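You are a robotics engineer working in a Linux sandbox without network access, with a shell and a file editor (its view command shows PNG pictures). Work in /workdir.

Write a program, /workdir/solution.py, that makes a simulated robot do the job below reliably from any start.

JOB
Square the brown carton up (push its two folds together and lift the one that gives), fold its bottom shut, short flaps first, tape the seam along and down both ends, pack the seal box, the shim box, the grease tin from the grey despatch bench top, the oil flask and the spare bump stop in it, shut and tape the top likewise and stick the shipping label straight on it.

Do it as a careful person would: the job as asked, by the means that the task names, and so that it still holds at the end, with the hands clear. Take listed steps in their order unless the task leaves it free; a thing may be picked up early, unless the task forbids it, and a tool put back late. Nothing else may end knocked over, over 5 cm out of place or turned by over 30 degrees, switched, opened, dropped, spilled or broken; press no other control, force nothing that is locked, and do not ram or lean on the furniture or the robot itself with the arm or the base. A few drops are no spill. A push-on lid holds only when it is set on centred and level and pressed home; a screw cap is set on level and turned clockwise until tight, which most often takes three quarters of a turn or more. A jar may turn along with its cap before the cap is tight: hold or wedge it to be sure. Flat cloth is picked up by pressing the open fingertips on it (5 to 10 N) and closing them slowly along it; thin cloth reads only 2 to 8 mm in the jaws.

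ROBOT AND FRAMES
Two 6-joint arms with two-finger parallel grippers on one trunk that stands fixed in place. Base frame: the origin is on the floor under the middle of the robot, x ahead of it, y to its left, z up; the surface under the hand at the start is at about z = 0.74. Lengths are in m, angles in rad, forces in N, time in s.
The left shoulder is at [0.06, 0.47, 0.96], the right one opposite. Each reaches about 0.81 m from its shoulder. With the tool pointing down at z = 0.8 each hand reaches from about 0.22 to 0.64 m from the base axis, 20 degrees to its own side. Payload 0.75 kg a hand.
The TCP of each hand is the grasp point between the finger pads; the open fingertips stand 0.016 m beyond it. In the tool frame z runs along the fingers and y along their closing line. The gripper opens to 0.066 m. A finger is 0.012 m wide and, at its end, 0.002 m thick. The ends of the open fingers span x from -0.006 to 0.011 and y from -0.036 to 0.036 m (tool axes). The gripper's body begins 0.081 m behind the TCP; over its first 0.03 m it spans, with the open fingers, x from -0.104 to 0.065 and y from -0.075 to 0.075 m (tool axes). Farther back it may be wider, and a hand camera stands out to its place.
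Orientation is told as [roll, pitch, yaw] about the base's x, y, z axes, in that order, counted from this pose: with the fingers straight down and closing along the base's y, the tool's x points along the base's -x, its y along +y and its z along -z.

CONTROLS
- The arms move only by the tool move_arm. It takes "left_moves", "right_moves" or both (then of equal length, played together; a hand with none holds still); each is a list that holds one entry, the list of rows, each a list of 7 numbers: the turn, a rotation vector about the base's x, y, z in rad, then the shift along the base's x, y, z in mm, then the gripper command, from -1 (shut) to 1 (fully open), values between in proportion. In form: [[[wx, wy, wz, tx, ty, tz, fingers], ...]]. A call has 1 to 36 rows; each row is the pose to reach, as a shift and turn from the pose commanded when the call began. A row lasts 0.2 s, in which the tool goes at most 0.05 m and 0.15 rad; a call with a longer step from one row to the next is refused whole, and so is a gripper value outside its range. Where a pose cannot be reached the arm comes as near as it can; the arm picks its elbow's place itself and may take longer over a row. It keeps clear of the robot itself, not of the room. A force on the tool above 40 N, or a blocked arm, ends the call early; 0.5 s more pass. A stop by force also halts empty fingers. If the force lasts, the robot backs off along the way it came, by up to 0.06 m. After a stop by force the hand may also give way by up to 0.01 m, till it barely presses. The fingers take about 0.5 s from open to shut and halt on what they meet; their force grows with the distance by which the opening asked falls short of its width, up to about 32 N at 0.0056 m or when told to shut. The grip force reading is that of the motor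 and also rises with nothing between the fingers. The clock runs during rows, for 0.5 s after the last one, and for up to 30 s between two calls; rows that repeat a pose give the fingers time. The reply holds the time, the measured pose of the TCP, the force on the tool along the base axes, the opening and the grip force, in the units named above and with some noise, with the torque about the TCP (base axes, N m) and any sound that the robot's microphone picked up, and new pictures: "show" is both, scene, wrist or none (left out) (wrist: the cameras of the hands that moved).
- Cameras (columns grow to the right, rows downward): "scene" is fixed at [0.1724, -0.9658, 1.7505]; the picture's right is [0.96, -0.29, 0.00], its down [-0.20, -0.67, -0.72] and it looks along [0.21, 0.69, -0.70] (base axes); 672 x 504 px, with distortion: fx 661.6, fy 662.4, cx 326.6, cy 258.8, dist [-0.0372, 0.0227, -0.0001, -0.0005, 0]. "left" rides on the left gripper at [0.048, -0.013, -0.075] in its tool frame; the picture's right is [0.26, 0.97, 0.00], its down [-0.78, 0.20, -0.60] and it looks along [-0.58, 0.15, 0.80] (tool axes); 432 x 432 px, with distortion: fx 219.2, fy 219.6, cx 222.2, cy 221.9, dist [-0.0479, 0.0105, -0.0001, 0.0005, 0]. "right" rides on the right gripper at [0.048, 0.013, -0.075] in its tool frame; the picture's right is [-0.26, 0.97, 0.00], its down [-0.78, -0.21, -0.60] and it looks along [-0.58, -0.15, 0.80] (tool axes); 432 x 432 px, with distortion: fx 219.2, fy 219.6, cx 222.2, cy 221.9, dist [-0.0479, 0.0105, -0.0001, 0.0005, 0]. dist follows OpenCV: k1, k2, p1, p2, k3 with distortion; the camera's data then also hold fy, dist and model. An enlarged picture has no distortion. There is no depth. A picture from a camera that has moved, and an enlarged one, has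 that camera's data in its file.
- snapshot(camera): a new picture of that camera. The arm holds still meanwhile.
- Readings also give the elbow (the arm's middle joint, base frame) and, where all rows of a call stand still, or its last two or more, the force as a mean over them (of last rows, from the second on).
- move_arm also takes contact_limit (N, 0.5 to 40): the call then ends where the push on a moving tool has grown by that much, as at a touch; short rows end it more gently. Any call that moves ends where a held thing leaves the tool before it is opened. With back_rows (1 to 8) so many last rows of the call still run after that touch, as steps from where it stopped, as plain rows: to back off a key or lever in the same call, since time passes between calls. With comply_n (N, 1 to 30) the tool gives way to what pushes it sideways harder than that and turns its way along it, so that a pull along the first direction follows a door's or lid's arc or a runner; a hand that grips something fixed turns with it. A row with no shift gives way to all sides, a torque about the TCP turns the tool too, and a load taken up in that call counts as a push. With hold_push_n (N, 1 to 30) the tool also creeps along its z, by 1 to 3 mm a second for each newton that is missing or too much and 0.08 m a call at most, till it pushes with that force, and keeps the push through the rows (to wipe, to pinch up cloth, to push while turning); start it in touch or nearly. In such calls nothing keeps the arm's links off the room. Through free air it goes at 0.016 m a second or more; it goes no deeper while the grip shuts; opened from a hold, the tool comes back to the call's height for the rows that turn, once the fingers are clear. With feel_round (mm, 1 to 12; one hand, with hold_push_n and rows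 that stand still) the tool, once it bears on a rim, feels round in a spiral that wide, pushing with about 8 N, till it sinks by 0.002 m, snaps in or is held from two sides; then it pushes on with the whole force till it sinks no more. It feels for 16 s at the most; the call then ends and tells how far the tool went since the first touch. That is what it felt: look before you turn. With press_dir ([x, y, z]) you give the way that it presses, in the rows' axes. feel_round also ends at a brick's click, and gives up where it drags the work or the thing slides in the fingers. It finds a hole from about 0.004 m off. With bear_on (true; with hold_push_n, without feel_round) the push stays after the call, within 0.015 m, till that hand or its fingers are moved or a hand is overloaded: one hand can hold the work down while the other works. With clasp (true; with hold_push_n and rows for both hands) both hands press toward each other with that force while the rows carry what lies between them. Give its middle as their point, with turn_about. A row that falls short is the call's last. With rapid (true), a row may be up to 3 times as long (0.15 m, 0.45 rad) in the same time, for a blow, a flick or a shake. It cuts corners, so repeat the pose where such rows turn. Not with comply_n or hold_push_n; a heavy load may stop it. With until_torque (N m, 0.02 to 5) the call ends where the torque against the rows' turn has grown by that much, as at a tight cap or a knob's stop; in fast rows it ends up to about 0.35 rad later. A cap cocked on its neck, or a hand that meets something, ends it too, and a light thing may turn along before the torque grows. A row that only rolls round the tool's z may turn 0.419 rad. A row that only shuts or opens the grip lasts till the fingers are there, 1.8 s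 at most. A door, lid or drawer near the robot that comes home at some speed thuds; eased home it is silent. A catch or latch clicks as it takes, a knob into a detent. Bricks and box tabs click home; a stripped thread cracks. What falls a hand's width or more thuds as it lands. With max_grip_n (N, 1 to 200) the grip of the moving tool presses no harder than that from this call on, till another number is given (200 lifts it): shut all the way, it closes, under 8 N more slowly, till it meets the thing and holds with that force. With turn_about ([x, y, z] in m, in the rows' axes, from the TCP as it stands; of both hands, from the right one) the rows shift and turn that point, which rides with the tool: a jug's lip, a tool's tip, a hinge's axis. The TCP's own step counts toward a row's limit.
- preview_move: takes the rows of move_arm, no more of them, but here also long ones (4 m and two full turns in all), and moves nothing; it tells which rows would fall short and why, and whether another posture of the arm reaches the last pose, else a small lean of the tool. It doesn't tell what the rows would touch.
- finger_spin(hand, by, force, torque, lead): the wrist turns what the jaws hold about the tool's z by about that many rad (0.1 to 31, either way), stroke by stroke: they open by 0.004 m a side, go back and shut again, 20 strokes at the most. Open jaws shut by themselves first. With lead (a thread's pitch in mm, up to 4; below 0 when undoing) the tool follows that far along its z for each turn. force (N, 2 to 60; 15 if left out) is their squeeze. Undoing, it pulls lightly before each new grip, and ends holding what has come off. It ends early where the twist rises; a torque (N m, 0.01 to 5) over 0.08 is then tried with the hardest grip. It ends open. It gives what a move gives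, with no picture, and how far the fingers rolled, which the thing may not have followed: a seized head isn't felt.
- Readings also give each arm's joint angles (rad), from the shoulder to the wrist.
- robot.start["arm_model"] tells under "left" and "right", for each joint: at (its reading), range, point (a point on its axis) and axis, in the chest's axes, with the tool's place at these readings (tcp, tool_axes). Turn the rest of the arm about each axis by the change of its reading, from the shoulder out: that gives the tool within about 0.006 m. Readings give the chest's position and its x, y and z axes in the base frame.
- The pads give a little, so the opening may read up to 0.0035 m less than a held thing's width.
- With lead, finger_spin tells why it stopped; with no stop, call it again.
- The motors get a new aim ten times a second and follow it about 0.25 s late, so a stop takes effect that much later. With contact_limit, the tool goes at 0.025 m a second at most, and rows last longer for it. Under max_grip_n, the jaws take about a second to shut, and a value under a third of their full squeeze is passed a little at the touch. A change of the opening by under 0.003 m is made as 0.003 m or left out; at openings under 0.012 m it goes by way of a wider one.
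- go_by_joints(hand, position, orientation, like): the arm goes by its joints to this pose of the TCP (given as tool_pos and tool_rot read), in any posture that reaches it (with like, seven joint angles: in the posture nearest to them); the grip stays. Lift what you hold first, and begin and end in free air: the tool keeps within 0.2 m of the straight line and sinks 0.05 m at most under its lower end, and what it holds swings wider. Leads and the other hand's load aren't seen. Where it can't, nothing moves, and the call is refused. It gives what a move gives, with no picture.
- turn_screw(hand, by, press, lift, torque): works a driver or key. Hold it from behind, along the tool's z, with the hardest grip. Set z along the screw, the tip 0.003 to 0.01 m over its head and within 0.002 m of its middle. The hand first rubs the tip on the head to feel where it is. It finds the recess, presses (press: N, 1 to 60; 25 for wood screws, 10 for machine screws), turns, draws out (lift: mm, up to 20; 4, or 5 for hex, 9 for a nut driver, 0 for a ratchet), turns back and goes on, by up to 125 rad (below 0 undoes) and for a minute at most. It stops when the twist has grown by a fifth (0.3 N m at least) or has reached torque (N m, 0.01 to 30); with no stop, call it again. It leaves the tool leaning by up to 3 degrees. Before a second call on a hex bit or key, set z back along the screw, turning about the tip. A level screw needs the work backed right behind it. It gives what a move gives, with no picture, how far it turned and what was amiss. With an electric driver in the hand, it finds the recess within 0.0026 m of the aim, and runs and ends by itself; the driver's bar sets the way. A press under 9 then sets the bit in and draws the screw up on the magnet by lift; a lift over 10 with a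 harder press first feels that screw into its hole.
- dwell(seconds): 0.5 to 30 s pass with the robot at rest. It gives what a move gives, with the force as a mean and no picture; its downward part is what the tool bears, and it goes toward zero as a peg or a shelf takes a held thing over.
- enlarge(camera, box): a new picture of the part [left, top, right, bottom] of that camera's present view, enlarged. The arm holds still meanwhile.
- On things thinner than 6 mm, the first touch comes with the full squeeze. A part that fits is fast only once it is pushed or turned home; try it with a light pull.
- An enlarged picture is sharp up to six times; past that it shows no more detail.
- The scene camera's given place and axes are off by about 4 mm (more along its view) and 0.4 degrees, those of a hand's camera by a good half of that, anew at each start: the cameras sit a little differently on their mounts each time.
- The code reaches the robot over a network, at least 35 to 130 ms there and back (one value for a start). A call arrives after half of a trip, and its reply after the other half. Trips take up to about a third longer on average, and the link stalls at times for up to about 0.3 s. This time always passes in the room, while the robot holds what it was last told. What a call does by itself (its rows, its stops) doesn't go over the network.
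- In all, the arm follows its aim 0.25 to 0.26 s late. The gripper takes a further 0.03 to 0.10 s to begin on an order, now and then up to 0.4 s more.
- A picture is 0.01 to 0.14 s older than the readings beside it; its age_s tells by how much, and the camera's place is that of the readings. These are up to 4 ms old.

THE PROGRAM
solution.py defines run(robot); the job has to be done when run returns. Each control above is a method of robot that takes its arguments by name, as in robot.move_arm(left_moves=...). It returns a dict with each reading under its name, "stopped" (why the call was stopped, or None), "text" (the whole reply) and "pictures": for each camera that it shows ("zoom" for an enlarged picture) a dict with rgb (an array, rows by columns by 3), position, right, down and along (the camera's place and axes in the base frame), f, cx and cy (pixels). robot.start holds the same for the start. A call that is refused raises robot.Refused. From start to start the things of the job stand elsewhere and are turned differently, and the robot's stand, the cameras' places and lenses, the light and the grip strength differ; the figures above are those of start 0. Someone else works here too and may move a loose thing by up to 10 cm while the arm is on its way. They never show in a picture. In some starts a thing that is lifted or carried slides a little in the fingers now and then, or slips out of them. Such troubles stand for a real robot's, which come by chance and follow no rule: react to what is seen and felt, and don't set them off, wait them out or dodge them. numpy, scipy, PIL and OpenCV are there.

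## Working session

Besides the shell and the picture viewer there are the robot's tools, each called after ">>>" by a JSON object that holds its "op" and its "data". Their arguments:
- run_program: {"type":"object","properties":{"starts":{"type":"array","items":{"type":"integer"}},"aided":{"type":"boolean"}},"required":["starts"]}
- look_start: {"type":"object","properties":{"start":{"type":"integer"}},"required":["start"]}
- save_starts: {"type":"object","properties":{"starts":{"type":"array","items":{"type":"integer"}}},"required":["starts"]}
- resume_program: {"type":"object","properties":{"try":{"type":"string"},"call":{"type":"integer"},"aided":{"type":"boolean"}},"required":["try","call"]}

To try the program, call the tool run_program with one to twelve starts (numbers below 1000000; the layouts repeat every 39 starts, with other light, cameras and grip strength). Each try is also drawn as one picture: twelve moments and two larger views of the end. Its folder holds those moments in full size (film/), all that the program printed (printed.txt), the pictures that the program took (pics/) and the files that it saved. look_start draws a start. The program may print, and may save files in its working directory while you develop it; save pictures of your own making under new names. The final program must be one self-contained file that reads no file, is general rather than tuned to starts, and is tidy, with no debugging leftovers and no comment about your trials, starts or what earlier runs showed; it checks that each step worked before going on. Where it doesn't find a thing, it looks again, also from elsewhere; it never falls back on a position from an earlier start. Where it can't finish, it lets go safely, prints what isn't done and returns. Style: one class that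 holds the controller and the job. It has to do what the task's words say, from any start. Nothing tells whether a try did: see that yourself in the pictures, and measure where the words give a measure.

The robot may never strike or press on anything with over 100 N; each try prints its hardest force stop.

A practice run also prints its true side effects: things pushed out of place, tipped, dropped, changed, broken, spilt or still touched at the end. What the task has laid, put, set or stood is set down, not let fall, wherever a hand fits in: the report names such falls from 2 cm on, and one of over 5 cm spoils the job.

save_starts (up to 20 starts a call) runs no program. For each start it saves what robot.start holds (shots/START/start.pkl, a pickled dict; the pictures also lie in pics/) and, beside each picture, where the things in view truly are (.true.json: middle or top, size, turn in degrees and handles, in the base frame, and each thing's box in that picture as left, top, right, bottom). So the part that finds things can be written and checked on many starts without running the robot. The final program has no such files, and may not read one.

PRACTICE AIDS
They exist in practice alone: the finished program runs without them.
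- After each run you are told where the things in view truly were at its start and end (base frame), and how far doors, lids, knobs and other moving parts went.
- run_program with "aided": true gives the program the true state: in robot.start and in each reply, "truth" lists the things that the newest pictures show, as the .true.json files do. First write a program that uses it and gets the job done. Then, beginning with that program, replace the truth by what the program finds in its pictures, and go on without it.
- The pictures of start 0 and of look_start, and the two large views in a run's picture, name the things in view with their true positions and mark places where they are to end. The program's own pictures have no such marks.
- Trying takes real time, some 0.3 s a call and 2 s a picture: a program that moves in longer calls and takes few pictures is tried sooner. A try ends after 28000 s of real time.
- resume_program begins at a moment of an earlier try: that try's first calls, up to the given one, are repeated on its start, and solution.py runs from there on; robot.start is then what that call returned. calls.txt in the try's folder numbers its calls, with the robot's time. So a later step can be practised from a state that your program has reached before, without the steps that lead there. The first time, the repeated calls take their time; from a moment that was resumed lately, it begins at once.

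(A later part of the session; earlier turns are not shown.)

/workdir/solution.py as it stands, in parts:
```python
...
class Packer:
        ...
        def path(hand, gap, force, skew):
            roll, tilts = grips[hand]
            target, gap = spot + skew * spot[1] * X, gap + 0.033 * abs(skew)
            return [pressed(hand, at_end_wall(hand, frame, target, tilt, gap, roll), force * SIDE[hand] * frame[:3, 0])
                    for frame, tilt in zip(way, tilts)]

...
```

View /workdir/tmp/m2.png

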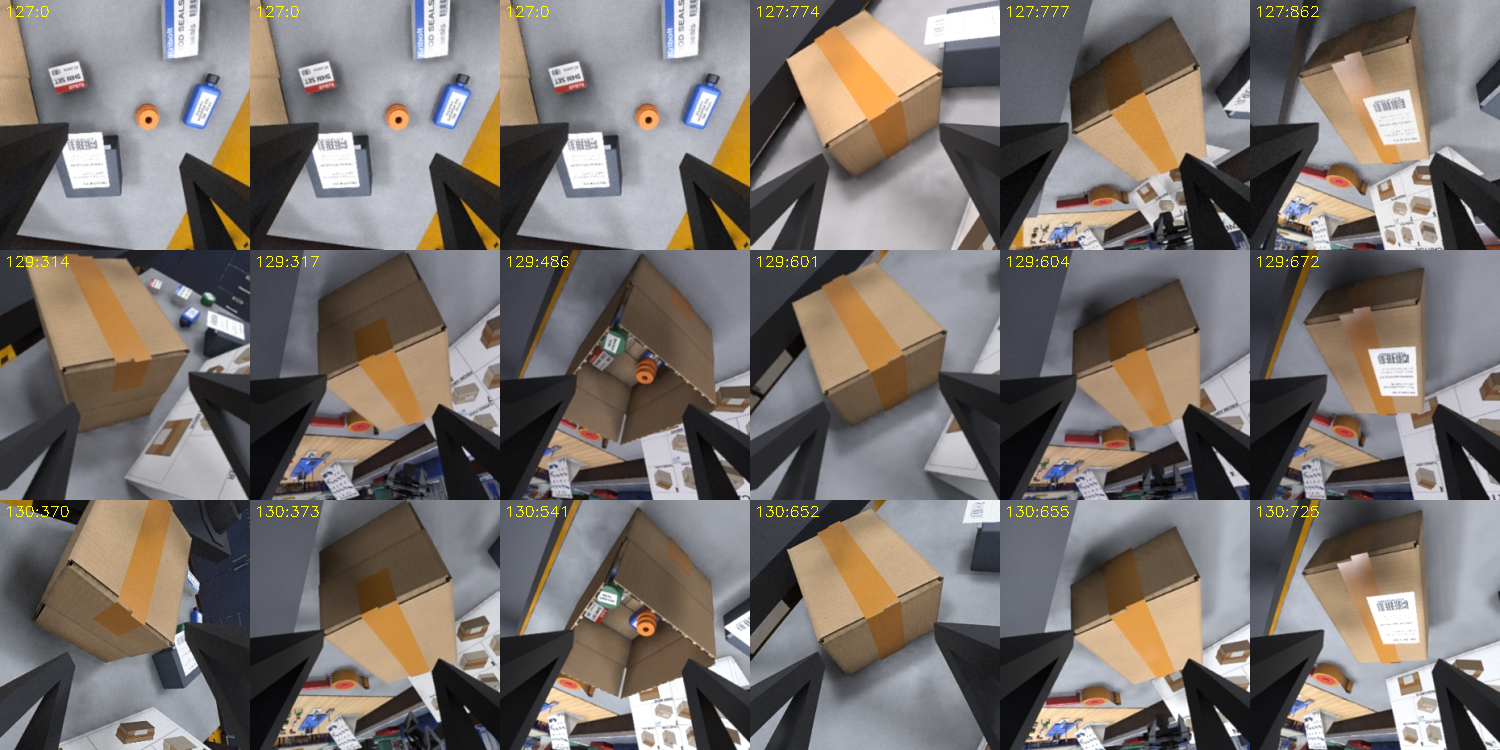

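View /workdir/tmp/m3.png

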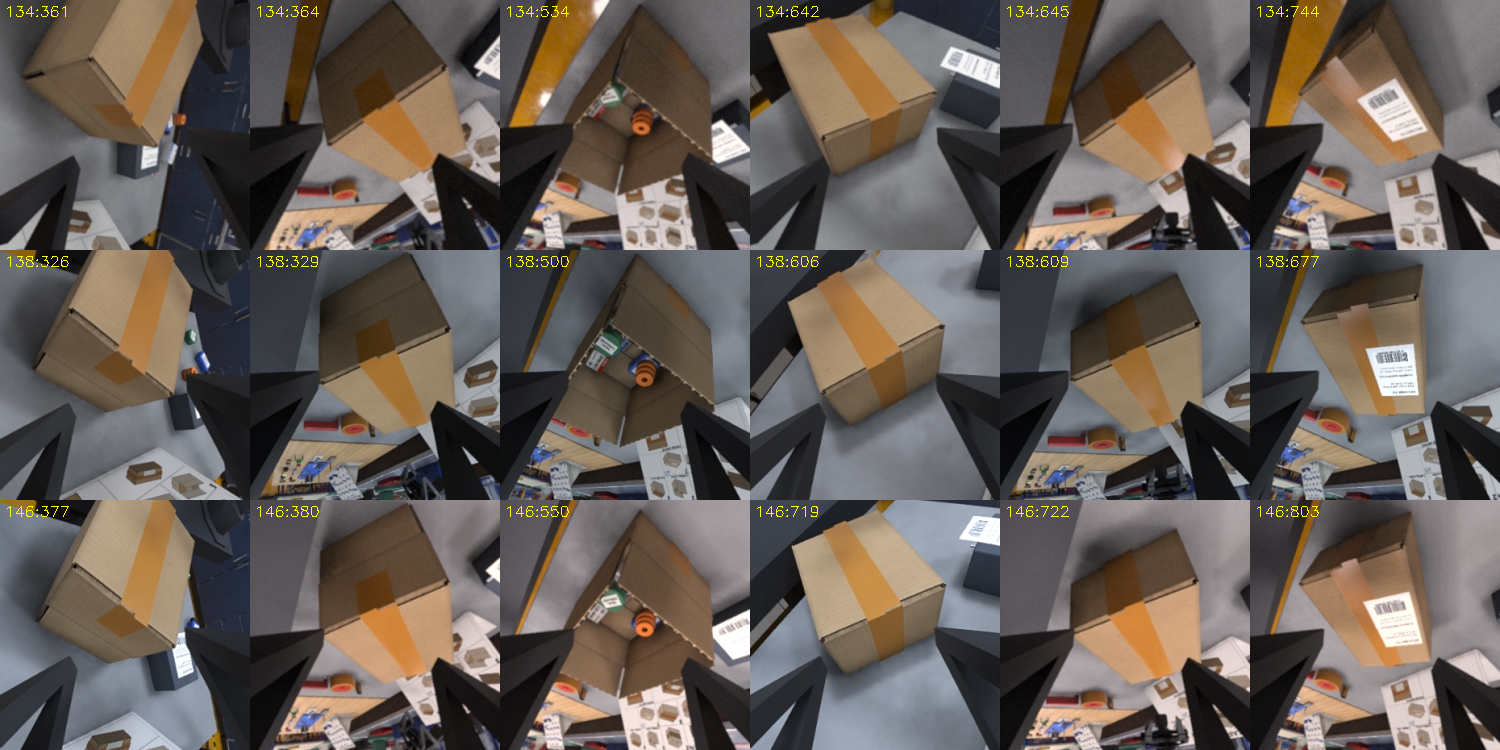

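```bash
cd /workdir && cat runs/165_start127/printed.txt; python3 - <<'E'
import glob,os,re,cv2,numpy as np
run='165_start127'
F=sorted((int(os.path.basename(f).split('_')[0]),os.path.basename(f).split('_')[1][0],f) for f in glob.glob(f'/workdir/runs/{run}/pics/*.png') if re.fullmatch(r'\d+_(left|right|scene)\.png',os.path.basename(f)))
w=''.join(c for _,c,_ in F); print(w)
T=[m.start()+3 for m in re.finditer('(?=lrsrls)',w)]; print([F[t][0] for t in T])
top=T[-1]; bot=T[-2]
L=[i for i in range(bot,top-3) if w[i]=='l'][-10:]
I=[]
for i in [bot,bot+1]+L:
    im=cv2.imread(F[i][2])[0:310,61:371]; im=cv2.resize(im,(250,250),interpolation=cv2.INTER_AREA); cv2.putText(im,f'127:{F[i][0]}',(4,16),0,.5,(0,255,255),1); I.append(im)
cv2.imwrite('tmp/m1.png',np.vstack([np.hstack(I[:6]),np.hstack(I[6:])]))
E
sed -n 1555,1604p solution.py
```

```text
At 788 s: a move was stopped (stopped in row 5 (left hand): the held thing left the tool; the commanded pose is now the measured one).
The carton is packed, taped and labelled.
lrsrrlllsrrrrrrrllllllllllllllllllllllllrrrrlllllrslrslrslrslrslrslrslrsrsrrrlslrsrlslrslrslllllrsllllllslslslllllslslslllllslslslllllslslslllllslslslrslrslrsrsrrrlslrsrlslrsllrslslrslrs
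[425, 774]
        if place is not None:
            self.held[hand] = name, inverse(self.tool(hand)) @ place
        if not self.holds(hand) or np.linalg.norm((self.held[hand][1] - meant)[:3, 3]) > 0.015:
            self.release(hand)
            raise Trouble(f"the {name} was not gripped properly")
        self.move(speed=0.1, free=[hand], **{hand: self.raised(hand, 0.07)})

    def release(self, hand, gap=0.008):
        """Opens the jaws a little, and notes where the thing now stands."""
        name, frame = self.held.pop(hand)
        place = self.tool(hand) @ frame
        self.places[name] = standing(*place[:2, 3], bearing(place[:, 0]), 0)
        self.blocks[name] = thing_block(name, self.places[name])
        self.move(grip={hand: min(1.0, (self.opening(hand) + gap + 0.002) / 0.033 - 1)}, rest=3)

    def set_down(self, hand, place):
        """Sets what the hand holds down on the bench."""
        name, frame = self.held[hand]
        target = shifted(place @ inverse(frame), 0.001 * Z)
        self.travel(**{hand: leaned(hand, shifted(target, 0.07 * Z))})
        self.move(free=[hand], **{hand: shifted(target, 0.02 * Z)})
        self.move(speed=0.02, **{hand: target})
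        if not self.holds(hand):
            raise Trouble(f"the {name} slipped out")
        self.release(hand, 0.016)
        self.handled = None
        self.move(free=[hand], speed=0.1, **{hand: self.back_and_up(hand, 0.04, 0.05)})

    def ready(self, name, place, least=-0.002):
        return self.spare_room(name, place) > 0.015 and len(self.packing_grasps(name, place, least)) > 0

    def parking(self, name, hand, grasp, final=True):
        """A free place for an item in this grasp: out of the work's way if final, else just nearer to the left arm."""
        size, blocks = THINGS[name][0], self.around(name)
        low, high = (max(self.near_edge, 0.2) + size + 0.01, -0.2), (0.66, self.left_edge - size - 0.005)
        spots = level_grid(low, high, 0.02, TABLE).reshape(-1, 3)
        others = [block for other, block in self.blocks.items() if other not in (name, "bench")]
        free = np.min([block_gap(block, spots + 0.01 * Z) for block in others], axis=0) - size
        away = (np.linalg.norm(spots[:, None, :2] - self.taken[0], axis=2) - self.taken[1]).min(axis=1) - size
        far = np.linalg.norm((spots - shoulder("left"))[:, :2], axis=1)
        now = np.linalg.norm((self.places[name][:3, 3] - shoulder("left"))[:2])
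        usable = (free > 0.012) & (away > 0.005 if final else far < now - 0.06)
        worth = np.minimum(free, 0.035) + final * np.minimum(away, 0.04) - (0.1 if final else 1) * np.abs(far - 0.35)
        for k in sorted(np.nonzero(usable)[0], key=lambda k: -worth[k])[:60]:
            home = bearing(spots[k] - shoulder(hand)) - bearing(-grasp[:, 0])
            for turn in (0, 0.7, -0.7, 1.5, -1.5, 2.3, -2.3):
                place = standing(*spots[k, :2], home + turn, 0)
                if self.merit(hand, place @ grasp, blocks) > 0.006 and (not final or self.ready(name, place, 0.005)):
                    return place
        return None
```

View /workdir/tmp/m1.png

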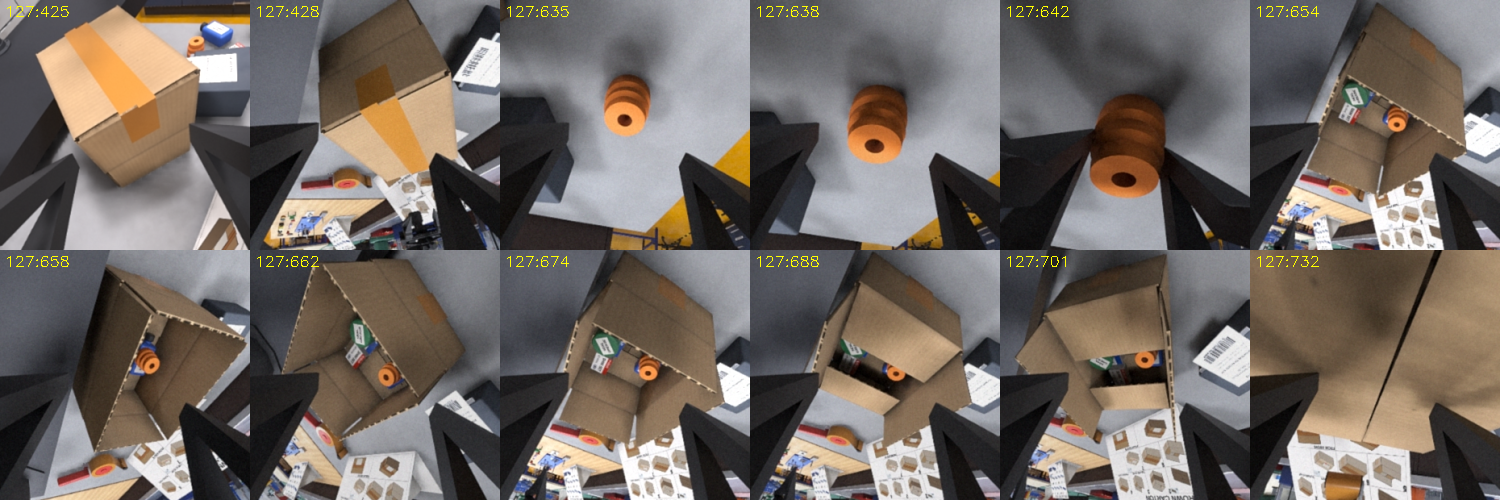

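```bash
cd /workdir && cmp solution.py runs/165_start146/solution.py && echo "same as tested"; python3 -m py_compile solution.py && echo compiles; grep -nE "open\(|imwrite|imread|np\.save|np\.load|pickle|truth|TODO|debug" solution.py; grep -nE "^(import|from|class|def run)" solution.py; for s in 187 125 126 127 129 130 134 138 146; do echo "-- $s"; cut -c1-130 runs/165_start$s/printed.txt; done
```

```text
same as tested
compiles
3:from contextlib import suppress
4:from functools import partial
5:from itertools import cycle, islice, product
7:import cv2
8:import numpy as np
9:from scipy.ndimage import map_coordinates
10:from scipy.spatial.transform import Rotation
139:class Trouble(Exception):
143:class Missing(Trouble):
956:class Packer:
2381:def run(robot):
-- 187
At 681 s: the tape does not cover the seam and both ends.
The carton is packed, taped and labelled.
-- 125
At 196 s: a move was stopped (stopped in row 5 (left hand): the held thing left the tool; the commanded pose is now the measured o
At 237 s: a move was stopped (stopped in row 5 (left hand): the held thing left the tool; the commanded pose is now the measured o
The carton is packed, taped and labelled.
-- 126
At 728 s: a move was stopped (stopped in row 5 (left hand): the held thing left the tool; the commanded pose is now the measured o
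The carton is packed, taped and labelled.
-- 127
At 788 s: a move was stopped (stopped in row 5 (left hand): the held thing left the tool; the commanded pose is now the measured o
The carton is packed, taped and labelled.
-- 129
The carton is packed, taped and labelled.
-- 130
The carton is packed, taped and labelled.
-- 134
The carton is packed, taped and labelled.
-- 138
The carton is packed, taped and labelled.
-- 146
At 1047 s: a move was stopped (stopped in row 14 (right hand): the held thing left the tool; the commanded pose is now the measure
The carton is packed, taped and labelled.
```

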